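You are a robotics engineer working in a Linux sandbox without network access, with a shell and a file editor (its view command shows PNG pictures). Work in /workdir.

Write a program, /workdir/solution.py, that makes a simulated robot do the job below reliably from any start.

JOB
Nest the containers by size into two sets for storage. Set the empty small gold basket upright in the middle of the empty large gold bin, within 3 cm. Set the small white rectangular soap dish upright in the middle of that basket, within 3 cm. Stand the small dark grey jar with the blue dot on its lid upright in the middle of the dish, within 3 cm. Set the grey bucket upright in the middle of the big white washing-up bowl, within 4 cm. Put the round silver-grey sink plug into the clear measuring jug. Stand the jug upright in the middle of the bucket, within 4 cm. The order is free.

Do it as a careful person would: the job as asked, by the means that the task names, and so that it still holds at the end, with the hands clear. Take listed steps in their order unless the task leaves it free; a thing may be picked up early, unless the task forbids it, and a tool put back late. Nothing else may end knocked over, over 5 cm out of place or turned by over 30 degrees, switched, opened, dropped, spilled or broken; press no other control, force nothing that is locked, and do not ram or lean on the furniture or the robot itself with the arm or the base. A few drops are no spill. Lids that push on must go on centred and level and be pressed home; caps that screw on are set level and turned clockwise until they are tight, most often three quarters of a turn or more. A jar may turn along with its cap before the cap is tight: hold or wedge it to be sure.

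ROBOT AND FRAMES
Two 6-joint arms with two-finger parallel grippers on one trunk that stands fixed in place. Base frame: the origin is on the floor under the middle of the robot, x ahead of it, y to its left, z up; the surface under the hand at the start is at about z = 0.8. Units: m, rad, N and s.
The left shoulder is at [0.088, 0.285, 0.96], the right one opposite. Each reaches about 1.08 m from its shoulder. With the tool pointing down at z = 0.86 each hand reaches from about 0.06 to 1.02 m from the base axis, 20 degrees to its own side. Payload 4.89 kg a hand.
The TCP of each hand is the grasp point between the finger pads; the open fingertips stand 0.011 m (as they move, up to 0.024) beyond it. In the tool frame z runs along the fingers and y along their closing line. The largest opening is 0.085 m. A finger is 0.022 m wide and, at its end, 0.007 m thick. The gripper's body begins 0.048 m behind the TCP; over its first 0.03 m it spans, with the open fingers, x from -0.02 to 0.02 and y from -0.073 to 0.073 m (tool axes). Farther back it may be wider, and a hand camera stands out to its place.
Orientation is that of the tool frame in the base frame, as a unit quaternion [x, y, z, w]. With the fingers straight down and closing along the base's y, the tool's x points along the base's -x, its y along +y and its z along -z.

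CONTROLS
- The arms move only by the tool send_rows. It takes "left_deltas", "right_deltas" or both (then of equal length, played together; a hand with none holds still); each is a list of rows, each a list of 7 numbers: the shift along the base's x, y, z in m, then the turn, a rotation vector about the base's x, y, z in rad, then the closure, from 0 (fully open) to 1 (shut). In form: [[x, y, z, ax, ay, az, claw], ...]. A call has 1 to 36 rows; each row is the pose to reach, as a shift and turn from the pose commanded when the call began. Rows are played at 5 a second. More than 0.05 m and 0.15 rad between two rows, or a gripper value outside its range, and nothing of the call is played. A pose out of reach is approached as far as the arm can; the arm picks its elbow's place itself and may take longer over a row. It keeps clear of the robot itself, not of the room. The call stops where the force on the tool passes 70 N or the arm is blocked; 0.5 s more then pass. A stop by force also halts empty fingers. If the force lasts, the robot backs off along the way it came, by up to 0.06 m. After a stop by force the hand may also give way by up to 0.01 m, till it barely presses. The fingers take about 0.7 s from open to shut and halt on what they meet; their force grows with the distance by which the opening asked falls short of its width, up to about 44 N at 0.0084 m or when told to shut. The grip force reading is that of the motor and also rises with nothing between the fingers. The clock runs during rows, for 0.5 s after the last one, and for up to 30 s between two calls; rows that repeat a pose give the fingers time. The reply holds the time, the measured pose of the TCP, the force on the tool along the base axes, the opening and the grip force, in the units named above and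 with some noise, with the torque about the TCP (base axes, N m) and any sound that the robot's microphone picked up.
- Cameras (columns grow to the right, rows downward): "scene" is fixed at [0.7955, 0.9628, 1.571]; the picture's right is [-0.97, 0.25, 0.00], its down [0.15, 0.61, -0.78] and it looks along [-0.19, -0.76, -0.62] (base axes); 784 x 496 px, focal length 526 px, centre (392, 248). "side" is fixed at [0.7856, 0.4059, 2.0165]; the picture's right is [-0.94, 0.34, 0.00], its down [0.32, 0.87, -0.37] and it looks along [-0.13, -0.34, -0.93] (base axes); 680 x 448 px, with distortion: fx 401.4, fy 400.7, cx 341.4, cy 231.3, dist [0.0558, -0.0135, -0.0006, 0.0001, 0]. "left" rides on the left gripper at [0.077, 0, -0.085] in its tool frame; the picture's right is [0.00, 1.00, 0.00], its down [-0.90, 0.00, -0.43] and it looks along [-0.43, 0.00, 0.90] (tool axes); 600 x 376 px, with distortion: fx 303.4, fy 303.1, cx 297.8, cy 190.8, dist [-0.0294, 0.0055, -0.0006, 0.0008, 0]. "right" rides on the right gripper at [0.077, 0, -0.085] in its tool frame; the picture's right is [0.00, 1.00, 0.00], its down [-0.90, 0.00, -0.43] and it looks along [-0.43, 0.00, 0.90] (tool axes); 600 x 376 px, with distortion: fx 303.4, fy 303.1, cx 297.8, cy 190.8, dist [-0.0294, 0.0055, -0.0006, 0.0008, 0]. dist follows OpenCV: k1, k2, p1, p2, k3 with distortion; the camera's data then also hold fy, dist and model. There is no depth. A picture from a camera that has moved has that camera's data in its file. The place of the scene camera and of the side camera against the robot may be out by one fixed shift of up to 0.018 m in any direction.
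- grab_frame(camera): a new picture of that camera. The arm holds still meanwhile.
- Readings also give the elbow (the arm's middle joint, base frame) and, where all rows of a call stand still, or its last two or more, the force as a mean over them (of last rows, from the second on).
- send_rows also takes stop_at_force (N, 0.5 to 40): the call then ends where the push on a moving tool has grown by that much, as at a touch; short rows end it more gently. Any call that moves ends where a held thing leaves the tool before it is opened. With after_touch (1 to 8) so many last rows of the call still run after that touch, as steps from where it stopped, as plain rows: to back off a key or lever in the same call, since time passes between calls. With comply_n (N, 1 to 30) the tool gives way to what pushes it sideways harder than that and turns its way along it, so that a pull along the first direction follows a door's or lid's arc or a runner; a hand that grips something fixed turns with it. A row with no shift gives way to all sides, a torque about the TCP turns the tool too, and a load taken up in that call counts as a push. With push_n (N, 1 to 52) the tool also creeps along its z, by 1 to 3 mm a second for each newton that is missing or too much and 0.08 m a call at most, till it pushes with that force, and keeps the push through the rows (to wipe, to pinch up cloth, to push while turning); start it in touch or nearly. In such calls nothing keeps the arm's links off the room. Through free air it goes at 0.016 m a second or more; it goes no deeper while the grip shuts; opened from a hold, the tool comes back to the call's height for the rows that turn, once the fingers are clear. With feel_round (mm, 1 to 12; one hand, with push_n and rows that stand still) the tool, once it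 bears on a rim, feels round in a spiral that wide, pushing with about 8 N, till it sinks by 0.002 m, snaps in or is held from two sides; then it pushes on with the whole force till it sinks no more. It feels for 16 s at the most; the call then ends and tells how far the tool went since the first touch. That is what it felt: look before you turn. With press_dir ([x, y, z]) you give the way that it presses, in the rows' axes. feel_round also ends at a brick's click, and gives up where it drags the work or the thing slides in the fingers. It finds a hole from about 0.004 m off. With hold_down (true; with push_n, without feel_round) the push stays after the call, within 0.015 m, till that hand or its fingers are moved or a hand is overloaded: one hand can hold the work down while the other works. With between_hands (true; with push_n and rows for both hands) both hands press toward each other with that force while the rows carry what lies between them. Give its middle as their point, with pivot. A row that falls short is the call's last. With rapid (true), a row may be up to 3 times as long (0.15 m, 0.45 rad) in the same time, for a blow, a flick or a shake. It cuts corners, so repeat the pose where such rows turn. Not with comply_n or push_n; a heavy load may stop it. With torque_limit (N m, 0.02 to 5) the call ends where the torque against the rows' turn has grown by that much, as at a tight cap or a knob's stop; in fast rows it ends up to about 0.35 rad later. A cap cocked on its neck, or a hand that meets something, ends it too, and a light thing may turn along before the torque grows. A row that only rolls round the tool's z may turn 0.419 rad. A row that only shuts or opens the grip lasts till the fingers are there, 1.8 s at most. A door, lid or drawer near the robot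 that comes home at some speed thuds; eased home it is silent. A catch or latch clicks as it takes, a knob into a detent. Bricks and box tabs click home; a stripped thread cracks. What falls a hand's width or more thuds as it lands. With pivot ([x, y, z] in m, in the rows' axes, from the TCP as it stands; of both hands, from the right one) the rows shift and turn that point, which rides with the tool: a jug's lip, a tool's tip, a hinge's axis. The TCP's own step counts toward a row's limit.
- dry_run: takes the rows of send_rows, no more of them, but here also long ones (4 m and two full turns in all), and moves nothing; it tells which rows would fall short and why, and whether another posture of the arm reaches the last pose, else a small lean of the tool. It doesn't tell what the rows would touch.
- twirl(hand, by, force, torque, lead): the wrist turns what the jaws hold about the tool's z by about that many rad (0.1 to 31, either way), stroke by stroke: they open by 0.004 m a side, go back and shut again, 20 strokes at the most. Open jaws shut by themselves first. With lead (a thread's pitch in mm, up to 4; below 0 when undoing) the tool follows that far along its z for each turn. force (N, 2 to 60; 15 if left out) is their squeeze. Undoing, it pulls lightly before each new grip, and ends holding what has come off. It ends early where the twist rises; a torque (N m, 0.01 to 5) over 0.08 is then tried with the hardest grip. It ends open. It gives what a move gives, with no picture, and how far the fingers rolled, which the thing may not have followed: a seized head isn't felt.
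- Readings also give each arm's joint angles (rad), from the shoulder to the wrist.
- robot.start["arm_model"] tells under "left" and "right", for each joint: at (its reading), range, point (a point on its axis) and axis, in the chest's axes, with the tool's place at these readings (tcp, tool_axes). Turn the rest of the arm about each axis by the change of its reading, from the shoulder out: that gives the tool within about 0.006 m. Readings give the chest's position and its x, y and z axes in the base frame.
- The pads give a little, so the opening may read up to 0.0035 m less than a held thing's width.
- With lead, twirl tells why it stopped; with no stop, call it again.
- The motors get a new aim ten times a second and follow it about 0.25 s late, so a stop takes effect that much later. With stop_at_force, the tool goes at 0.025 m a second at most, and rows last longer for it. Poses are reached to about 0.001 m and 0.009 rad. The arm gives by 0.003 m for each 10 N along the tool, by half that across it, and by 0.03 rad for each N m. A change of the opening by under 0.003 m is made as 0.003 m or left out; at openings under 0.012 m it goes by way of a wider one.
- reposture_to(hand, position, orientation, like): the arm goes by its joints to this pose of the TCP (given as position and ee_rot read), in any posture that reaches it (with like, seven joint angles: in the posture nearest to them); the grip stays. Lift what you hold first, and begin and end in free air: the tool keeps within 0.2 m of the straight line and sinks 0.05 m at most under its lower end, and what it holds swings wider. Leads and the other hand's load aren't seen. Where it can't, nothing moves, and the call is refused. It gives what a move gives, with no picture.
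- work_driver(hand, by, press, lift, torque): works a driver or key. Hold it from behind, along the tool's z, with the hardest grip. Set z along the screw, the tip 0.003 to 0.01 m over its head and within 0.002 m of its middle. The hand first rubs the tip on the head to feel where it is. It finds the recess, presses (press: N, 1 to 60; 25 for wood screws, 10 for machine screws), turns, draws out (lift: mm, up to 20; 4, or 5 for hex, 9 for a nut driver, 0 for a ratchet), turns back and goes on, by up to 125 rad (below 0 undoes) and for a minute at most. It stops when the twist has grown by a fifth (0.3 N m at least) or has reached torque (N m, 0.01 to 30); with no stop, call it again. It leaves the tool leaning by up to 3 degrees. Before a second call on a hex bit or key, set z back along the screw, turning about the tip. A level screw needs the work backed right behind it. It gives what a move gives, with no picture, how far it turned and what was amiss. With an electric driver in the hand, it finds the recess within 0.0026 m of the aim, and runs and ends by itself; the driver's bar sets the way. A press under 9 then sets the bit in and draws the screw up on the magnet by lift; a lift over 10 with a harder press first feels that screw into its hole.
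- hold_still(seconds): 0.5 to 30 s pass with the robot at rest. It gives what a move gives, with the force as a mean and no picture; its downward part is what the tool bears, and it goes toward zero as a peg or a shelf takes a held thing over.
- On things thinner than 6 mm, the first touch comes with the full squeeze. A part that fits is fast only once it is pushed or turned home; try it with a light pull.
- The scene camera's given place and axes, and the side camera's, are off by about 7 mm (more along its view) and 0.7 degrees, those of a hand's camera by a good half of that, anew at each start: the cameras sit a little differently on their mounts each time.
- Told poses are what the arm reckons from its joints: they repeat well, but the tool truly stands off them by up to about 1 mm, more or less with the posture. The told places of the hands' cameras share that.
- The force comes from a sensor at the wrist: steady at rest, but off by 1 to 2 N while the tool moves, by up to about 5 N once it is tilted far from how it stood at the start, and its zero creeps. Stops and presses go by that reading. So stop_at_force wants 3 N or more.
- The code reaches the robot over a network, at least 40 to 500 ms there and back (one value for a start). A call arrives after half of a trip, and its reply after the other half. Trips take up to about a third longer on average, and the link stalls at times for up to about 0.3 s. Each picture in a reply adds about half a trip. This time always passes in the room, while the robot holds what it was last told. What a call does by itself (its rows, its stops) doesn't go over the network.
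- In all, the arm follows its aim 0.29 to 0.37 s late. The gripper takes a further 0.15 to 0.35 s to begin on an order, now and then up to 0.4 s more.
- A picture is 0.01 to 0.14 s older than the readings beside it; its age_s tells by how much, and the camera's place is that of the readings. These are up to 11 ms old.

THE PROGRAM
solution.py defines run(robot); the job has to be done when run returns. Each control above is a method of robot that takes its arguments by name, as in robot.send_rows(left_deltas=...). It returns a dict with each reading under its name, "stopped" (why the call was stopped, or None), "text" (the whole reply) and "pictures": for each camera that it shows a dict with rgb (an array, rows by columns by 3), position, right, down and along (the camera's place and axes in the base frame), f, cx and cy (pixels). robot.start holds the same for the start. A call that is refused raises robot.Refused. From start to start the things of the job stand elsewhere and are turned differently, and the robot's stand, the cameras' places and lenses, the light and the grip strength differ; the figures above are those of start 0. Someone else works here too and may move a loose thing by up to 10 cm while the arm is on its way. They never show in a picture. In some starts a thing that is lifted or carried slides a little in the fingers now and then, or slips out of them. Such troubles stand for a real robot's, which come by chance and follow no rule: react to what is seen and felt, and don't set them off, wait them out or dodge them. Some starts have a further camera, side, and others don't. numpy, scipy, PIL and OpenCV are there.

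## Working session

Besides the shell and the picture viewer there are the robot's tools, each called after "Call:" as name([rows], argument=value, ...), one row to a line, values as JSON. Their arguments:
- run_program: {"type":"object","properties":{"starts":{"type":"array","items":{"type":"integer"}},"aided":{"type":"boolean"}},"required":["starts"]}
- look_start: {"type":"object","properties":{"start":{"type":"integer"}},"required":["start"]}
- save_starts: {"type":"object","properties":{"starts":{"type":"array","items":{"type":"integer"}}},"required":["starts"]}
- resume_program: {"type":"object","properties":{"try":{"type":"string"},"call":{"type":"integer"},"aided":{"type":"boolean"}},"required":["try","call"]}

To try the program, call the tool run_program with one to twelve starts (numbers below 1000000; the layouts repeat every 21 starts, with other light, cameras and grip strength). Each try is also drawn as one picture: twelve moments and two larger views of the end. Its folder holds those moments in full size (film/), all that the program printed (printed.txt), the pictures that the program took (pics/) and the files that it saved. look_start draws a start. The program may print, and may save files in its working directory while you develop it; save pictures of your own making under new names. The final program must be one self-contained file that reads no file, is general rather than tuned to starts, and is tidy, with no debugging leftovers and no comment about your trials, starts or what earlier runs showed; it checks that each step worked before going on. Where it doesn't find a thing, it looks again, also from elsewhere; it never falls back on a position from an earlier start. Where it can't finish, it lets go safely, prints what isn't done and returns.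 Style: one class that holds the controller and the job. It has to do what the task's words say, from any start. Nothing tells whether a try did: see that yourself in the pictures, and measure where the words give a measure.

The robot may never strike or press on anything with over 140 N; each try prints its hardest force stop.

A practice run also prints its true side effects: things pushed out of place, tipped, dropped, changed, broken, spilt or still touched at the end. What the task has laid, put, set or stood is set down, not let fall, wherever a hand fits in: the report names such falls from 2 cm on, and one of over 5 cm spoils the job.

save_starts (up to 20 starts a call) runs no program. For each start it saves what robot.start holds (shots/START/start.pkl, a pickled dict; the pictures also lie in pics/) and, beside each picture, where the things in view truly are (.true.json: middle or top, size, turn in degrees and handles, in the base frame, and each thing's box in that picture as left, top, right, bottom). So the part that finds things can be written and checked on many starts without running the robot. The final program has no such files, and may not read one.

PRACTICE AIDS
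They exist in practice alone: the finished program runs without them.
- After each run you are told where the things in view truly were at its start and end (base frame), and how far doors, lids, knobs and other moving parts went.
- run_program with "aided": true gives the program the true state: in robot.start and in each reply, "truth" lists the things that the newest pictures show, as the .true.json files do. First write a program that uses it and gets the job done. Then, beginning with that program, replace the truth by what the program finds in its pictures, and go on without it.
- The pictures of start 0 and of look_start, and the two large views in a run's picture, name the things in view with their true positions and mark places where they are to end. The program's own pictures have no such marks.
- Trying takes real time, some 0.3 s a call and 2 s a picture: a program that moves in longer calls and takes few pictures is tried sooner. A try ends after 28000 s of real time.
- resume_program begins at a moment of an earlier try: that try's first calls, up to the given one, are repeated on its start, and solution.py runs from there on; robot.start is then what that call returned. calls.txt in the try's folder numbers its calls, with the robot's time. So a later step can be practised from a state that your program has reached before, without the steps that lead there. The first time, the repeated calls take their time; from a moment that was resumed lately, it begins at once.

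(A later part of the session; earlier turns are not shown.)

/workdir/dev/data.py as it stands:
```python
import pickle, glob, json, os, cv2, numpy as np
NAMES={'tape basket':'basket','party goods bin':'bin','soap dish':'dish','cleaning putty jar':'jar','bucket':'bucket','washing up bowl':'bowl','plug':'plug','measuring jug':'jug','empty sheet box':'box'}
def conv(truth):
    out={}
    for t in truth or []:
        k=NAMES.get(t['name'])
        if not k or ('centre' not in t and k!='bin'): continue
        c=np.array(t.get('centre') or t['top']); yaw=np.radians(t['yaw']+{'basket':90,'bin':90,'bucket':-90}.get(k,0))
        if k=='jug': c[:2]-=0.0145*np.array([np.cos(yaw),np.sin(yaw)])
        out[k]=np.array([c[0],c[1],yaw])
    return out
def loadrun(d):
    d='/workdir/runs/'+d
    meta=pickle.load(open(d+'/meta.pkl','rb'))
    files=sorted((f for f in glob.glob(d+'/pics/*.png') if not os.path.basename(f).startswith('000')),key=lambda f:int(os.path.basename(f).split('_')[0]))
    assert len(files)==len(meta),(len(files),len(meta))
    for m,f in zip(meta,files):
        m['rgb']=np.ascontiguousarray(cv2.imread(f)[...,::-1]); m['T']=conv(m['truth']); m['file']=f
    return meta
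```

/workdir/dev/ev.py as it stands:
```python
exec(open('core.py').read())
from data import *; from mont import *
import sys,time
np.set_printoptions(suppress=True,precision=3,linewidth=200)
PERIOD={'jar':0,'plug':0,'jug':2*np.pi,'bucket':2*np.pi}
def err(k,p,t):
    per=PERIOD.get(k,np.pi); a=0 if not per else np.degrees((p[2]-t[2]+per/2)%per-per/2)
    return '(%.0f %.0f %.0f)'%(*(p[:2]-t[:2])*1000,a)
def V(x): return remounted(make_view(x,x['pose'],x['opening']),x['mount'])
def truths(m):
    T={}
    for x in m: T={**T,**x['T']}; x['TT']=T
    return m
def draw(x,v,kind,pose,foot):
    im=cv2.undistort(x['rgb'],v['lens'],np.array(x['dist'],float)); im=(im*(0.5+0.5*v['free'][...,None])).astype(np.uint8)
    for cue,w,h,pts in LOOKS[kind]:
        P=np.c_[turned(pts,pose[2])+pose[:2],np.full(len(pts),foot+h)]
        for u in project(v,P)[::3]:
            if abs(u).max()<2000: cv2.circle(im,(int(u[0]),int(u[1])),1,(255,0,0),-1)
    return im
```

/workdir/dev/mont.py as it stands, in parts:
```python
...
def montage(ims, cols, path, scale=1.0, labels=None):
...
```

Call:
run_program(starts=[0,2,8,10,4,44], aided=true)

```text
start 0: the program ran to its end; ended at 650 s after 272 calls; force stops 0; side effects: none; picture: runs/016_start0/film.png
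truly, at the start (base frame, m): tape basket middle [0.467, 0.532, 0.859], turned -90.0 degrees; party goods bin top [1.05, 0.23, 0.803], turned -91.0 degrees; soap dish middle [0.381, 0.178, 0.81], turned -90.0 degrees; tape basket top [0.467, 0.532, 0.803], turned -90.0 degrees; cleaning putty jar middle [0.55, 0.28, 0.835], turned -90.0 degrees; soap dish top [0.381, 0.178, 0.805], turned -90.0 degrees; bucket middle [0.97, -0.08, 0.932], turned -90.0 degrees; basin top [0.565, -0.184, 0.804], turned 179.0 degrees; plug middle [0.786, -0.487, 0.813], turned 134.0 degrees; measuring jug middle [0.685, 0.15, 0.872], turned 0.0 degrees; bucket top [0.97, -0.08, 0.804], turned -90.0 degrees; cleaning putty jar lid middle [0.55, 0.28, 0.869], turned -90.0 degrees; washing up bowl middle [0.565, -0.184, 0.875], turned 179.0 degrees; bucket handle middle [0.837, -0.08, 1.038], turned to 93.0 degrees (shut 93.0, open -93.0); cleaning rag middle [0.684, 0.321, 0.805], its own corners [[0.62, 0.388, 0.801], [0.619, 0.385, 0.803], [0.616, 0.383, 0.805], [0.625, 0.389, 0.808]], 27% lying open; cleaning rag middle [0.67, 0.576, 0.836], its own corners [[0.7, 0.649, 0.806], [0.696, 0.646, 0.805], [0.692, 0.646, 0.804], [0.682, 0.649, 0.804]], 11% lying open
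truly, at the end (base frame, m): tape basket middle [0.467, 0.532, 0.859], turned -90.0 degrees; party goods bin top [1.05, 0.23, 0.803], turned -91.0 degrees; soap dish middle [0.448, 0.542, 0.813], turned 4.0 degrees; tape basket top [0.467, 0.532, 0.803], turned -90.0 degrees; cleaning putty jar middle [0.448, 0.542, 0.843], turned 120.0 degrees; soap dish top [0.448, 0.542, 0.808], turned 4.0 degrees; bucket middle [0.97, -0.08, 0.932], turned -90.0 degrees; basin top [0.565, -0.184, 0.804], turned 179.0 degrees; plug middle [0.667, 0.154, 0.817], turned 177.0 degrees; measuring jug middle [0.685, 0.15, 0.872], turned 0.0 degrees; bucket top [0.97, -0.08, 0.804], turned -90.0 degrees; cleaning putty jar lid middle [0.448, 0.542, 0.877], turned 120.0 degrees; empty sheet box middle [0.47, -0.42, 0.865], turned -110.0 degrees
truly, parts that move: bucket handle turns from 93 (shut) to -93 (open) degrees: 93 at the start, 93 to 93 on the way, 93 at the end; staple remover handle turns from 0 (shut) to 16 (open) degrees: -0 at the start, -0 to -0 on the way, -0 at the end

start 2: the program ran to its end; ended at 454 s after 184 calls; force stops 0; side effects: none; picture: runs/016_start2/film.png
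truly, at the start (base frame, m): tape basket middle [0.484, 0.436, 0.859], turned -90.0 degrees; party goods bin top [1.05, 0.179, 0.803], turned -91.0 degrees; soap dish middle [0.392, 0.209, 0.81], turned -90.0 degrees; tape basket top [0.484, 0.436, 0.803], turned -90.0 degrees; cleaning putty jar middle [0.55, 0.23, 0.835], turned -90.0 degrees; soap dish top [0.392, 0.209, 0.805], turned -90.0 degrees; bucket middle [0.941, -0.125, 0.932], turned -3.0 degrees; basin top [0.558, -0.165, 0.804], turned 172.0 degrees; plug middle [0.747, -0.491, 0.813], turned 4.0 degrees; measuring jug middle [0.685, 0.1, 0.872], turned 0.0 degrees; bucket top [0.941, -0.125, 0.804], turned -3.0 degrees; washing up bowl middle [0.558, -0.165, 0.875], turned 172.0 degrees; cleaning putty jar lid middle [0.55, 0.23, 0.869], turned -90.0 degrees; cleaning rag middle [0.684, 0.271, 0.805], its own corners [[0.62, 0.338, 0.801], [0.619, 0.334, 0.803], [0.616, 0.333, 0.805], [0.625, 0.339, 0.808]], 27% lying open; empty sheet box middle [0.47, -0.47, 0.865], turned -110.0 degrees; bucket handle middle [0.934, -0.258, 1.038], turned to 93.0 degrees (shut 93.0, open -93.0)
truly, at the end (base frame, m): tape basket middle [0.49, 0.442, 0.859], turned -91.0 degrees; party goods bin top [1.05, 0.179, 0.803], turned -91.0 degrees; soap dish middle [0.473, 0.442, 0.813], turned -1.0 degrees; tape basket top [0.49, 0.442, 0.803], turned -91.0 degrees; cleaning putty jar middle [0.472, 0.442, 0.843], turned -63.0 degrees; soap dish top [0.473, 0.442, 0.808], turned -1.0 degrees; bucket middle [0.941, -0.125, 0.932], turned -3.0 degrees; basin top [0.558, -0.165, 0.804], turned 172.0 degrees; plug middle [0.666, 0.106, 0.817], turned 57.0 degrees; measuring jug middle [0.684, 0.1, 0.872], turned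 0.0 degrees; bucket top [0.941, -0.125, 0.804], turned -3.0 degrees; cleaning putty jar lid middle [0.472, 0.442, 0.877], turned -63.0 degrees; empty sheet box middle [0.47, -0.47, 0.865], turned -110.0 degrees
truly, parts that move: bucket handle turns from 93 (shut) to -93 (open) degrees: 93 at the start, 93 to 93 on the way, 93 at the end; staple remover handle turns from 0 (shut) to 16 (open) degrees: -0 at the start, -0 to -0 on the way, -0 at the end

start 8: the program ran to its end; ended at 328 s after 140 calls; force stops 0; side effects: none; picture: runs/016_start8/film.png
truly, at the start (base frame, m): tape basket middle [0.394, 0.42, 0.859], turned -90.0 degrees; party goods bin top [1.0, 0.229, 0.803], turned -91.0 degrees; soap dish middle [0.412, 0.217, 0.81], turned -90.0 degrees; tape basket top [0.394, 0.42, 0.803], turned -90.0 degrees; cleaning putty jar middle [0.5, 0.28, 0.835], turned -90.0 degrees; soap dish top [0.412, 0.217, 0.805], turned -90.0 degrees; bucket middle [0.92, -0.08, 0.932], turned -90.0 degrees; basin top [0.539, -0.143, 0.804], turned 97.0 degrees; plug middle [0.583, -0.484, 0.813], turned 102.0 degrees; measuring jug middle [0.635, 0.15, 0.872], turned 0.0 degrees; bucket top [0.92, -0.08, 0.804], turned -90.0 degrees; washing up bowl middle [0.539, -0.143, 0.875], turned 97.0 degrees; bucket handle middle [0.787, -0.08, 1.038], turned to 93.0 degrees (shut 93.0, open -93.0); cleaning putty jar lid middle [0.5, 0.28, 0.869], turned -90.0 degrees
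truly, at the end (base frame, m): tape basket middle [0.394, 0.42, 0.859], turned -90.0 degrees; party goods bin top [1.0, 0.229, 0.803], turned -91.0 degrees; soap dish middle [0.376, 0.421, 0.813], turned 0.0 degrees; tape basket top [0.394, 0.42, 0.803], turned -90.0 degrees; cleaning putty jar middle [0.376, 0.423, 0.843], turned -60.0 degrees; soap dish top [0.376, 0.421, 0.808], turned 0.0 degrees; bucket middle [0.92, -0.08, 0.932], turned -90.0 degrees; basin top [0.539, -0.143, 0.804], turned 97.0 degrees; plug middle [0.616, 0.154, 0.817], turned 156.0 degrees; measuring jug middle [0.633, 0.149, 0.872], turned -2.0 degrees; bucket top [0.92, -0.08, 0.804], turned -90.0 degrees; cleaning putty jar lid middle [0.376, 0.423, 0.877], turned -60.0 degrees; empty sheet box middle [0.42, -0.42, 0.865], turned -110.0 degrees
truly, parts that move: bucket handle turns from 93 (shut) to -93 (open) degrees: 93 at the start, 93 to 93 on the way, 93 at the end; staple remover handle turns from 0 (shut) to 16 (open) degrees: -0 at the start, -0 to -0 on the way, -0 at the end

start 10: the program ran to its end; ended at 423 s after 176 calls; force stops 0; side effects: none; picture: runs/016_start10/film.png
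truly, at the start (base frame, m): tape basket middle [0.343, 0.428, 0.859], turned -90.0 degrees; party goods bin top [0.95, 0.129, 0.803], turned -91.0 degrees; soap dish middle [0.314, 0.049, 0.81], turned -90.0 degrees; tape basket top [0.343, 0.428, 0.803], turned -90.0 degrees; cleaning putty jar middle [0.45, 0.18, 0.835], turned -90.0 degrees; soap dish top [0.314, 0.049, 0.805], turned -90.0 degrees; bucket middle [0.87, -0.18, 0.932], turned -90.0 degrees; basin top [0.423, -0.213, 0.804], turned 91.0 degrees; plug middle [0.72, -0.579, 0.813], turned -75.0 degrees; measuring jug middle [0.585, 0.05, 0.872], turned 0.0 degrees; bucket top [0.87, -0.18, 0.804], turned -90.0 degrees; bucket handle middle [0.737, -0.18, 1.038], turned to 93.0 degrees (shut 93.0, open -93.0); washing up bowl middle [0.423, -0.213, 0.875], turned 91.0 degrees; cleaning putty jar lid middle [0.45, 0.18, 0.869], turned -90.0 degrees; cleaning rag middle [0.584, 0.221, 0.805], its own corners [[0.52, 0.288, 0.801], [0.519, 0.284, 0.803], [0.516, 0.283, 0.805], [0.525, 0.289, 0.808]], 27% lying open; cleaning rag middle [0.57, 0.476, 0.836], its own corners [[0.6, 0.549, 0.806], [0.596, 0.546, 0.805], [0.592, 0.546, 0.804], [0.582, 0.549, 0.804]], 11% lying open
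truly, at the end (base frame, m): tape basket middle [0.343, 0.428, 0.859], turned -90.0 degrees; party goods bin top [0.95, 0.129, 0.803], turned -91.0 degrees; soap dish middle [0.36, 0.428, 0.813], turned 0.0 degrees; tape basket top [0.343, 0.428, 0.803], turned -90.0 degrees; cleaning putty jar middle [0.359, 0.429, 0.843], turned -170.0 degrees; soap dish top [0.36, 0.428, 0.808], turned 0.0 degrees; bucket middle [0.87, -0.18, 0.932], turned -90.0 degrees; basin top [0.423, -0.213, 0.804], turned 91.0 degrees; plug middle [0.567, 0.06, 0.817], turned -18.0 degrees; measuring jug middle [0.584, 0.049, 0.872], turned -1.0 degrees; bucket top [0.87, -0.18, 0.804], turned -90.0 degrees; cleaning putty jar lid middle [0.359, 0.429, 0.877], turned -170.0 degrees; empty sheet box middle [0.37, -0.52, 0.865], turned -110.0 degrees; cleaning rag middle [0.57, 0.476, 0.836], its own corners [[0.6, 0.549, 0.806], [0.596, 0.546, 0.805], [0.592, 0.546, 0.804], [0.582, 0.549, 0.804]], 11% lying open; cleaning rag middle [0.583, 0.473, 0.836], its own corners [[0.614, 0.541, 0.805], [0.611, 0.539, 0.804], [0.607, 0.539, 0.804], [0.601, 0.542, 0.807]], 13% lying open; cleaning rag middle [0.595, 0.479, 0.835], its own corners [[0.629, 0.544, 0.805], [0.626, 0.541, 0.804], [0.622, 0.541, 0.804], [0.616, 0.544, 0.806]], 15% lying open
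truly, parts that move: bucket handle turns from 93 (shut) to -93 (open) degrees: 93 at the start, 93 to 93 on the way, 93 at the end; staple remover handle turns from 0 (shut) to 16 (open) degrees: -0 at the start, -0 to -0 on the way, -0 at the end

start 4: the program ran to its end; ended at 900 s after 367 calls; force stops 0; side effects: none; picture: runs/016_start4/film.png
truly, at the start (base frame, m): tape basket middle [0.505, 0.48, 0.859], turned -90.0 degrees; party goods bin top [1.05, 0.18, 0.803], turned -91.0 degrees; soap dish middle [0.437, 0.146, 0.81], turned -90.0 degrees; tape basket top [0.505, 0.48, 0.803], turned -90.0 degrees; cleaning putty jar middle [0.55, 0.23, 0.835], turned -90.0 degrees; soap dish top [0.437, 0.146, 0.805], turned -90.0 degrees; bucket middle [0.97, -0.13, 0.932], turned -90.0 degrees; basin top [0.517, -0.187, 0.804], turned 86.0 degrees; plug middle [0.572, -0.443, 0.813], turned 20.0 degrees; measuring jug middle [0.639, 0.101, 0.872], turned 5.0 degrees; bucket top [0.97, -0.13, 0.804], turned -90.0 degrees; cleaning putty jar lid middle [0.55, 0.23, 0.869], turned -90.0 degrees; cleaning rag middle [0.684, 0.271, 0.805], its own corners [[0.62, 0.338, 0.801], [0.619, 0.335, 0.803], [0.616, 0.333, 0.805], [0.625, 0.339, 0.808]], 27% lying open; washing up bowl middle [0.517, -0.187, 0.875], turned 86.0 degrees; round dusting brush middle [0.808, 0.21, 0.825], turned -90.0 degrees; cleaning rag middle [0.67, 0.526, 0.836], its own corners [[0.7, 0.599, 0.806], [0.696, 0.596, 0.805], [0.692, 0.596, 0.804], [0.682, 0.599, 0.804]], 11% lying open
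truly, at the end (base frame, m): tape basket middle [0.505, 0.48, 0.859], turned -90.0 degrees; party goods bin top [1.05, 0.18, 0.803], turned -91.0 degrees; soap dish middle [0.523, 0.479, 0.813], turned 0.0 degrees; tape basket top [0.505, 0.48, 0.803], turned -90.0 degrees; cleaning putty jar middle [0.552, 0.227, 0.835], turned -123.0 degrees; soap dish top [0.523, 0.479, 0.808], turned 0.0 degrees; bucket middle [0.97, -0.13, 0.932], turned -90.0 degrees; basin top [0.517, -0.187, 0.804], turned 86.0 degrees; plug middle [0.62, 0.097, 0.817], turned -39.0 degrees; measuring jug middle [0.636, 0.099, 0.872], turned 2.0 degrees; bucket top [0.97, -0.13, 0.804], turned -90.0 degrees; empty sheet box middle [0.47, -0.47, 0.865], turned -110.0 degrees
truly, parts that move: bucket handle turns from 93 (shut) to -93 (open) degrees: 93 at the start, 93 to 93 on the way, 93 at the end; staple remover handle turns from 0 (shut) to 16 (open) degrees: -0 at the start, -0 to -0 on the way, -0 at the end

start 44: the program ran to its end; ended at 680 s after 278 calls; force stops 0; side effects: putty tipped; putty lump tipped; picture: runs/016_start44/film.png
truly, at the start (base frame, m): tape basket middle [0.484, 0.436, 0.859], turned -90.0 degrees; party goods bin top [1.05, 0.18, 0.803], turned -91.0 degrees; soap dish middle [0.392, 0.209, 0.81], turned -90.0 degrees; tape basket top [0.484, 0.436, 0.803], turned -90.0 degrees; cleaning putty jar middle [0.55, 0.23, 0.835], turned -90.0 degrees; soap dish top [0.392, 0.209, 0.805], turned -90.0 degrees; bucket middle [0.941, -0.125, 0.932], turned -3.0 degrees; basin top [0.558, -0.165, 0.804], turned 172.0 degrees; plug middle [0.747, -0.491, 0.813], turned 4.0 degrees; measuring jug middle [0.685, 0.1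, 0.872], turned 0.0 degrees; bucket top [0.941, -0.125, 0.804], turned -3.0 degrees; washing up bowl middle [0.558, -0.165, 0.875], turned 172.0 degrees; cleaning putty jar lid middle [0.55, 0.23, 0.869], turned -90.0 degrees; cleaning rag middle [0.684, 0.271, 0.805], its own corners [[0.62, 0.338, 0.801], [0.619, 0.335, 0.803], [0.616, 0.333, 0.805], [0.625, 0.339, 0.808]], 27% lying open; bucket handle middle [0.934, -0.258, 1.038], turned to 93.0 degrees (shut 93.0, open -93.0); empty sheet box middle [0.47, -0.47, 0.865], turned -110.0 degrees
truly, at the end (base frame, m): tape basket middle [0.484, 0.436, 0.859], turned -90.0 degrees; party goods bin top [1.05, 0.18, 0.803], turned -91.0 degrees; soap dish middle [0.468, 0.435, 0.813], turned 0.0 degrees; tape basket top [0.484, 0.436, 0.803], turned -90.0 degrees; cleaning putty jar middle [0.55, 0.231, 0.828], turned 1.0 degrees; soap dish top [0.468, 0.435, 0.808], turned 0.0 degrees; bucket middle [0.941, -0.125, 0.932], turned -3.0 degrees; basin top [0.558, -0.165, 0.804], turned 172.0 degrees; plug middle [0.666, 0.104, 0.817], turned 56.0 degrees; measuring jug middle [0.685, 0.099, 0.872], turned -1.0 degrees; bucket top [0.941, -0.125, 0.804], turned -3.0 degrees; empty sheet box middle [0.47, -0.47, 0.865], turned -110.0 degrees
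truly, parts that move: bucket handle turns from 93 (shut) to -93 (open) degrees: 93 at the start, 93 to 93 on the way, 93 at the end; staple remover handle turns from 0 (shut) to 16 (open) degrees: -0 at the start, -0 to -0 on the way, -0 at the end
```

```bash
cd /workdir/runs; for s in 0 2 4 44; do echo == $s; grep -v -E 'survey|look (basket|dish|jug)|glance (basket|dish|jug)|bring True' 016_start$s/log.txt | cut -c1-175 | head -40; done
```

```text
== 0
[22 48] leans 0.48 0.32
[34 93]   grasp [ 0.38  0.12  0.83  3.14 -0.14  0.  ] clear 0.025 land [ 0.51  0.53  0.84  4.71 -0.14  0.  ] cost 1.83 clear 0.008 5.1s
[41 117]   take failed 0.03
[53 133]   grasp [ 0.46  0.11  0.83  3.21 -0.14  0.  ] clear 0.025 land [ 0.51  0.53  0.84  4.71 -0.14  0.  ] cost 1.83 clear 0.008 5.0s
[65 172]   lower True dz 0.0002 w 0.0049
[79 190] look jar True 3 jar(0 -1 0°)1.03 z0.800 tilt0
[82 200]   glance jar True (-0 -1 0°) 0.98 w 0.0853
[87 221] drop True [ 0.47  0.53  0.93  0.   -0.9   0.  ]
[101 242] look toppled jar True 3 jar(-4 1 0°)0.73 dish(-1 -1 -0°)0.90 basket(0 -1 -0°)1.10 z0.796 tilt74
[101 242]   grasp [ 0.48  0.53  0.84  0.02 -0.15  0.  ] clear 0.002 land [ 0.55  0.28  0.83  5.76 -0.15  0.  ] cost 0.00 clear 0.025 0.3s
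[105 255]   miss 0.0039 [ 0.48  0.53  0.84  0.02 -0.15  0.  ]
[110 272]   lower True dz 0.0034 w 0.054
[124 295] look toppled jar True 3 jar(-0 -1 0°)0.97 z0.789 tilt88
[124 295]   grasp [ 0.55  0.28  0.83 -0.52 -0.15  0.  ] clear 0.025 land [ 0.55  0.28  0.83  5.76 -0.15  0.  ] cost 0.00 clear 0.025 0.2s
[133 324]   lower True dz -0.0001 w 0.0537
[147 344] look toppled jar True 3 jar(0 -1 0°)0.97 z0.789 tilt88
[147 344]   grasp [ 0.55  0.28  0.83  2.63 -0.3   0.  ] clear 0.025 land [ 0.55  0.28  0.83  2.62 -0.3   0.  ] cost 0.00 clear 0.025 0.2s
[156 378]   lower True dz 0.0006 w 0.0537
[170 401] look toppled jar True 3 jar(1 -0 0°)0.98 z0.789 tilt88
[170 401]   grasp [ 0.55  0.28  0.83 -0.52 -0.3   0.  ] clear 0.021 land [ 0.55  0.28  0.83  6.02 -0.3   0.  ] cost 0.02 clear 0.025 0.2s
[179 430]   lower True dz 0.0002 w 0.0537
[193 454] look toppled jar True 3 jar(0 -1 0°)0.95 z0.789 tilt88
[193 454]   grasp [0.56 0.28 0.83 2.88 0.45 0.  ] clear 0.008 land [ 0.55  0.28  0.84  0.52 -1.12  0.  ] cost 0.24 clear 0.025 0.3s
[203 498]   lower True dz -0.0004 w 0.0537
[217 518] look jar True 3 jar(0 -1 0°)1.07 z0.800 tilt0
[217 518]   grasp [ 0.55  0.28  0.84 -2.09 -0.32  0.  ] clear 0.025 land [ 0.45  0.54  0.85  4.77 -0.32  0.  ] cost 0.16 clear 0.018 5.8s
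[220 532]   glance jar True (0 -1 0°) 1.05 w 0.0853
[228 557]   lower True dz 0.0008 w 0.0589
[249 594] look plug True 3 plug(-0 -1 0°)1.08 z0.800 tilt0
[249 594]   grasp [ 0.79 -0.48  0.84  0.79 -0.48  0.  ] clear 0.025 land [0.67 0.15 0.89 1.57 0.   0.  ] cost 0.01 clear 0.000 0.5s
[252 602]   glance plug True (0 -0 0°) 1.13 w 0.04
[255 608]   glance plug held True (1 -0 0°) 1.07 w 0.0208
[261 629]   lower True dz 0.0034 w 0.0208
[271 643] result True True
== 2
[22 49] leans 0.48 0.0
[34 94]   grasp [ 0.39  0.15  0.83  6.28 -0.14  0.  ] clear 0.025 land [ 0.53  0.44  0.84  1.57 -0.14  0.  ] cost 1.84 clear 0.008 2.7s
[46 136]   lower True dz 0.0004 w 0.0048
[60 155] look jar True 3 jar(-0 -1 0°)1.08 z0.800 tilt0
[63 164]   glance jar True (-0 -1 0°) 1.04 w 0.0851
[71 200] drop False [ 0.54  0.25  0.87 -2.6  -1.    0.  ]
[85 220] look toppled jar True 3 jar(0 0 0°)0.93 z0.795 tilt88
[85 220]   grasp [0.52 0.25 0.83 6.77 0.75 0.  ] clear 0.000 land [ 0.55  0.23  0.84  4.45 -0.82  0.  ] cost 1.56 clear 0.006 0.7s
[95 263]   lower True dz 0.0015 w 0.0536
[109 284] look jar True 3 jar(1 0 0°)1.01 z0.800 tilt0
[109 284]   grasp [ 0.55  0.23  0.84 -0.    0.    0.  ] clear 0.025 land [0.47 0.44 0.85 0.52 0.   0.  ] cost 0.46 clear 0.013 2.8s
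[112 294]   glance jar True (0 1 0°) 0.93 w 0.0851
[120 320]   lower True dz 0.0009 w 0.0628
[141 354] look plug True 3 plug(-1 -0 0°)1.04 z0.800 tilt0
[141 354]   grasp [ 0.75 -0.48  0.84  3.93  0.48  0.  ] clear 0.025 land [0.66 0.1  0.89 4.71 0.   0.  ] cost 0.00 clear 0.000 0.4s
[145 367]   glance plug True (-1 -1 0°) 0.83 w 0.04
[149 378]   take failed 0.04
[161 399] look plug True 3 plug(-1 1 0°)0.98 z0.800 tilt0
[161 399]   grasp [ 0.81 -0.5   0.84  3.93  0.48  0.  ] clear 0.025 land [0.67 0.1  0.89 4.71 0.   0.  ] cost 0.00 clear 0.000 0.4s
[164 406]   glance plug True (-2 -1 0°) 0.80 w 0.04
[167 412]   glance plug held True (-3 -1 0°) 0.63 w 0.0205
[173 434]   lower True dz 0.0031 w 0.0205
[183 447] result True True
== 4
[22 51] leans 0.32 0.48
[34 98]   grasp [ 0.44  0.21  0.83  0.   -0.14  0.  ] clear 0.025 land [ 0.46  0.48  0.84  1.57 -0.14  0.  ] cost 1.88 clear 0.008 3.6s
[46 139]   lower True dz 0.0005 w 0.0048
[60 161] look jar True 3 jar(-0 -0 0°)1.06 z0.800 tilt0
[63 169]   glance jar True (-0 0 0°) 0.97 w 0.0852
[70 204] drop False [ 0.57  0.23  0.87 -2.91 -1.    0.  ]
[84 225] look toppled jar True 3 jar(0 -0 0°)0.91 z0.789 tilt88
[84 225]   grasp [0.54 0.22 0.83 6.48 0.75 0.  ] clear 0.025 land [ 0.55  0.23  0.84  3.4  -0.82  0.  ] cost 0.35 clear 0.019 0.5s
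[94 270]   lower True dz 0.0001 w 0.0524
[108 291] look jar True 3 jar(0 -1 0°)0.95 z0.800 tilt0
[108 291]   grasp [ 0.55  0.23  0.84  2.62 -0.48  0.  ] clear 0.025 land [ 0.52  0.48  0.85  3.14 -0.48  0.  ] cost 0.48 clear 0.013 5.1s
[112 312]   glance jar True (-1 -1 0°) 0.77 w 0.0848
[131 358]   lower True dz 0.0006 w 0.058
[145 380] look jar True 3 jar(0 0 0°)1.07 z0.800 tilt0
[145 380]   grasp [ 0.55  0.23  0.84  2.1  -0.48  0.  ] clear 0.025 land [ 0.52  0.48  0.85  3.14 -0.48  0.  ] cost 0.49 clear 0.014 3.9s
[148 394]   glance jar True (-1 -1 0°) 0.81 w 0.0852
[167 442]   lower True dz 0.0003 w 0.0584
[181 466] look jar True 3 jar(0 -1 0°)1.06 z0.800 tilt0
[181 466]   grasp [ 0.55  0.23  0.84  1.57 -0.48  0.  ] clear 0.025 land [ 0.52  0.48  0.85  3.14 -0.48  0.  ] cost 0.56 clear 0.013 3.9s
[184 479]   glance jar True (-1 -1 0°) 0.87 w 0.0852
[203 529]   lower True dz 0.0004 w 0.0584
[217 550] look jar True 3 jar(0 0 0°)1.06 z0.800 tilt0
[217 550]   grasp [ 0.55  0.23  0.84  1.05 -0.48  0.  ] clear 0.025 land [ 0.52  0.48  0.85  3.14 -0.48  0.  ] cost 0.60 clear 0.013 3.4s
[220 562]   glance jar True (-0 0 0°) 0.92 w 0.0852
[239 615]   lower True dz 0.0010 w 0.0576
[253 637] look jar True 3 jar(-0 -0 0°)1.06 z0.800 tilt0
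[253 637]   grasp [ 0.55  0.23  0.84  2.62 -0.48  0.  ] clear 0.025 land [ 0.52  0.48  0.85  3.14 -0.48  0.  ] cost 0.48 clear 0.013 4.5s
[256 652]   glance jar True (-0 -1 0°) 0.78 w 0.0852
[275 698]   lower True dz 0.0001 w 0.058
[289 721] look jar True 3 jar(0 -0 0°)1.06 z0.800 tilt0
[289 721]   grasp [ 0.55  0.23  0.84  2.1  -0.48  0.  ] clear 0.025 land [ 0.52  0.48  0.85  3.14 -0.48  0.  ] cost 0.51 clear 0.013 4.3s
[292 735]   glance jar True (-1 -1 0°) 0.80 w 0.0848
[311 783]   lower True dz 0.0003 w 0.058
[325 805] look jar True 3 jar(0 -0 0°)1.07 z0.800 tilt0
[338 831] look plug True 3 plug(-2 1 0°)1.05 z0.800 tilt0
[338 831]   grasp [ 0.58 -0.45  0.84  5.76 -0.32  0.  ] clear 0.022 land [0.62 0.1  0.89 4.81 0.   0.  ] cost 0.15 clear 0.000 0.4s
[341 840]   glance plug True (-0 1 0°) 1.00 w 0.04
[344 847]   glance plug held True (0 1 0°) 0.95 w 0.0208
[350 868]   lower True dz 0.0026 w 0.0208
[366 892] look plug True 3 plug(-2 -1 0°)0.98 jug(-0 0 -0°)1.22 z0.804 tilt0
== 44
[22 51] leans 0.48 0.32
[34 96]   grasp [ 0.39  0.15  0.83  6.29 -0.14  0.  ] clear 0.025 land [ 0.53  0.44  0.84  1.57 -0.14  0.  ] cost 1.84 clear 0.008 2.7s
[46 139]   lower True dz -0.0001 w 0.0048
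[60 159] look jar True 3 jar(-0 1 0°)1.08 z0.800 tilt0
[63 167]   glance jar True (-1 0 0°) 1.06 w 0.0852
[69 195] drop False [ 0.55  0.21  0.93 -1.23 -1.    0.  ]
[83 217] look toppled jar True 3 jar(1 0 0°)0.96 z0.789 tilt88
[83 217]   grasp [ 0.55  0.19  0.83  5.05 -0.15  0.  ] clear 0.018 land [ 0.55  0.23  0.83  5.24 -0.15  0.  ] cost 0.02 clear 0.023 0.3s
[92 251]   lower True dz 0.0001 w 0.0524
[106 271] look toppled jar True 3 jar(1 0 0°)0.98 z0.789 tilt88
[106 271]   grasp [ 0.55  0.23  0.83  2.08 -0.3   0.  ] clear 0.024 land [ 0.55  0.23  0.83  2.09 -0.3   0.  ] cost 0.01 clear 0.023 0.4s
[115 306]   lower True dz -0.0000 w 0.0524
[129 328] look toppled jar True 3 jar(0 0 0°)0.97 z0.789 tilt88
[129 328]   grasp [ 0.55  0.23  0.83 -1.03 -0.15  0.  ] clear 0.024 land [ 0.55  0.23  0.83  5.24 -0.15  0.  ] cost 0.01 clear 0.023 0.2s
[138 359]   lower True dz 0.0002 w 0.0524
[152 380] look toppled jar True 3 jar(1 0 0°)0.99 z0.789 tilt88
[152 380]   grasp [ 0.55  0.23  0.83  2.1  -0.15  0.  ] clear 0.022 land [ 0.55  0.23  0.83  2.09 -0.15  0.  ] cost 0.01 clear 0.023 0.2s
[161 415]   lower True dz 0.0002 w 0.052
[175 437] look toppled jar True 3 jar(1 1 0°)0.97 z0.789 tilt88
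[175 437]   grasp [ 0.55  0.23  0.83 -1.05 -0.3   0.  ] clear 0.020 land [ 0.55  0.23  0.83  5.5  -0.3   0.  ] cost 0.02 clear 0.024 0.2s
[184 469]   lower True dz -0.0003 w 0.0524
[198 489] look toppled jar True 3 jar(1 1 0°)0.98 z0.789 tilt88
[198 489]   grasp [ 0.55  0.23  0.83 -0.79 -0.15  0.  ] clear 0.025 land [ 0.55  0.23  0.83  5.5  -0.15  0.  ] cost 0.00 clear 0.025 0.2s
[204 509]   short [-0.    -0.    -0.017] z 0.967 w 0.0188 [0.0, -0.2, -0.7] stopped in row 8 (left hand): the held thing left the tool; the commanded pose is now the 
[204 509]   bring False z 0.967 w 0.0188 [0.0, -0.2, -0.7] [0.04, 0.01, -0.02]
[218 529] look toppled jar True 3 jar(1 1 0°)1.01 z0.789 tilt88
[218 529]   grasp [ 0.57  0.26  0.83  8.53 -0.15  0.  ] clear 0.000 land [ 0.55  0.23  0.83  1.57 -0.15  0.  ] cost 0.84 clear 0.010 1.1s
[227 568]   lower True dz 0.0003 w 0.0536
[241 589] look toppled jar True 3 jar(0 0 0°)0.99 z0.789 tilt88
[254 615] look plug True 3 plug(-1 -1 0°)1.05 z0.800 tilt0
[254 615]   grasp [ 0.75 -0.48  0.84  3.93  0.48  0.  ] clear 0.025 land [0.67 0.1  0.89 4.71 0.   0.  ] cost 0.00 clear 0.000 0.4s
[258 629]   glance plug True (-1 -1 0°) 0.75 w 0.04
[261 636]   glance plug held True (-2 -2 0°) 0.64 w 0.0204
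[267 657]   lower True dz 0.0037 w 0.0204
[277 672] result False True
```

```bash
cd /workdir/dev; grep -h 'glance dish held' ../runs/016_start{0,8,10,4}/log.txt | cut -c1-100 | head -14; grep -E 'leans|grasp|drop|toppled' ../runs/016_start{8,10}/log.txt | cut -c20-170; cat > e8.py <<'E'
exec(open('ev.py').read())
ims=[]
for r in ('016_start4','016_start0','016_start2'):
    m=truths(loadrun(r))
    x=[x for x in m if x['tag']=='glance dish held' and 'jar' in x['busy']][0]
    ims.append(draw(x,V(x),'dish',x['TT']['dish'],0.803))
montage(ims,2,'../view/a.png',0.9)
E
python e8.py
```

```text
[59 151]   glance dish held True (-0 -0 1°) 0.81 w 0.0049
[226 546]   glance dish held True (-1 -1 -1°) 0.73 w 0.0591 jar z0.953 tilt0(1 -0 0°)
[40 110]   glance dish held True (0 1 0°) 0.82 w 0.0048
[93 223]   glance dish held True (-1 2 0°) 0.46 w 0.0587 jar z0.953 tilt0(-3 1 0°)
[40 110]   glance dish held True (-1 -1 0°) 0.89 w 0.0049
[129 315]   glance dish held True (-1 -0 -1°) 0.86 w 0.0623 jar z0.953 tilt0(0 -1 0°)
[40 116]   glance dish held True (0 0 0°) 0.90 w 0.0048
[118 328]   glance dish held False - 0.28 w 0.0584 jar z0.954 tilt0(1 -0 0°)
[122 333]   glance dish held False - 0.29 w 0.0584 jar z0.968 tilt0(1 -0 0°)
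[126 339]   glance dish held False - 0.28 w 0.058 jar z0.983 tilt0(1 -0 0°)
[154 410]   glance dish held False - 0.28 w 0.0584 jar z0.953 tilt0(1 0 0°)
[158 416]   glance dish held False - 0.28 w 0.0584 jar z0.969 tilt0(1 0 0°)
[162 422]   glance dish held False - 0.26 w 0.0584 jar z0.983 tilt0(1 0 0°)
[190 497]   glance dish held False - 0.26 w 0.0584 jar z0.954 tilt0(1 -0 0°)
log.txt:[22 47] leans 0.32 0.48
log.txt:[34 92]   grasp [ 0.41  0.16  0.83  6.29 -0.14  0.  ] clear 0.025 land [ 0.44  0.42  0.84  1.57 -0.14  0.  ] cost 1.84 clear 0.008 2.9s
log.txt:[69 177] drop True [ 0.39  0.42  0.93  0.   -0.9   0.  ]
log.txt:[83 195]   grasp [ 0.5   0.28  0.84  5.76 -0.48  0.  ] clear 0.000 land [ 0.37  0.42  0.85  0.   -0.48  0.  ] cost 0.60 clear 0.011 4.9s
log.txt:[116 268]   grasp [ 0.59 -0.48  0.84  3.93  0.32  0.  ] clear 0.025 land [0.62 0.15 0.89 4.71 0.   0.  ] cost 0.02 clear 0.000 0.3s
/log.txt:[22 49] leans 0.48 0.0
/log.txt:[34 94]   grasp [ 0.31  0.11  0.83  3.14 -0.14  0.  ] clear 0.025 land [ 0.3   0.43  0.84  4.71 -0.14  0.  ] cost 1.82 clear 0.008 1.5s
/log.txt:[69 189] drop False [ 0.43  0.21  0.95  2.89 -1.   -0.01]
/log.txt:[83 210] look toppled jar True 3 jar(-1 -1 0°)0.95 z0.791 tilt89
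/log.txt:[83 210]   grasp [0.42 0.24 0.83 5.97 0.75 0.  ] clear 0.000 land [ 0.45  0.18  0.84  4.45 -0.82  0.  ] cost 1.47 clear 0.006 0.6s
/log.txt:[97 236] look toppled jar True 3 jar(-1 -0 0°)0.96 z0.791 tilt89
/log.txt:[97 236]   grasp [0.42 0.24 0.83 5.97 0.45 0.  ] clear 0.005 land [ 0.45  0.18  0.84  0.52 -1.12  0.  ] cost 0.08 clear 0.025 0.2s
/log.txt:[120 289]   grasp [0.45 0.18 0.84 0.   0.   0.  ] clear 0.025 land [0.36 0.43 0.85 0.78 0.   0.  ] cost 0.46 clear 0.013 3.6s
/log.txt:[152 361]   grasp [ 0.73 -0.57  0.84  3.67  0.48  0.  ] clear 0.025 land [0.57 0.05 0.89 4.71 0.   0.  ] cost 0.01 clear 0.000 0.4s
```

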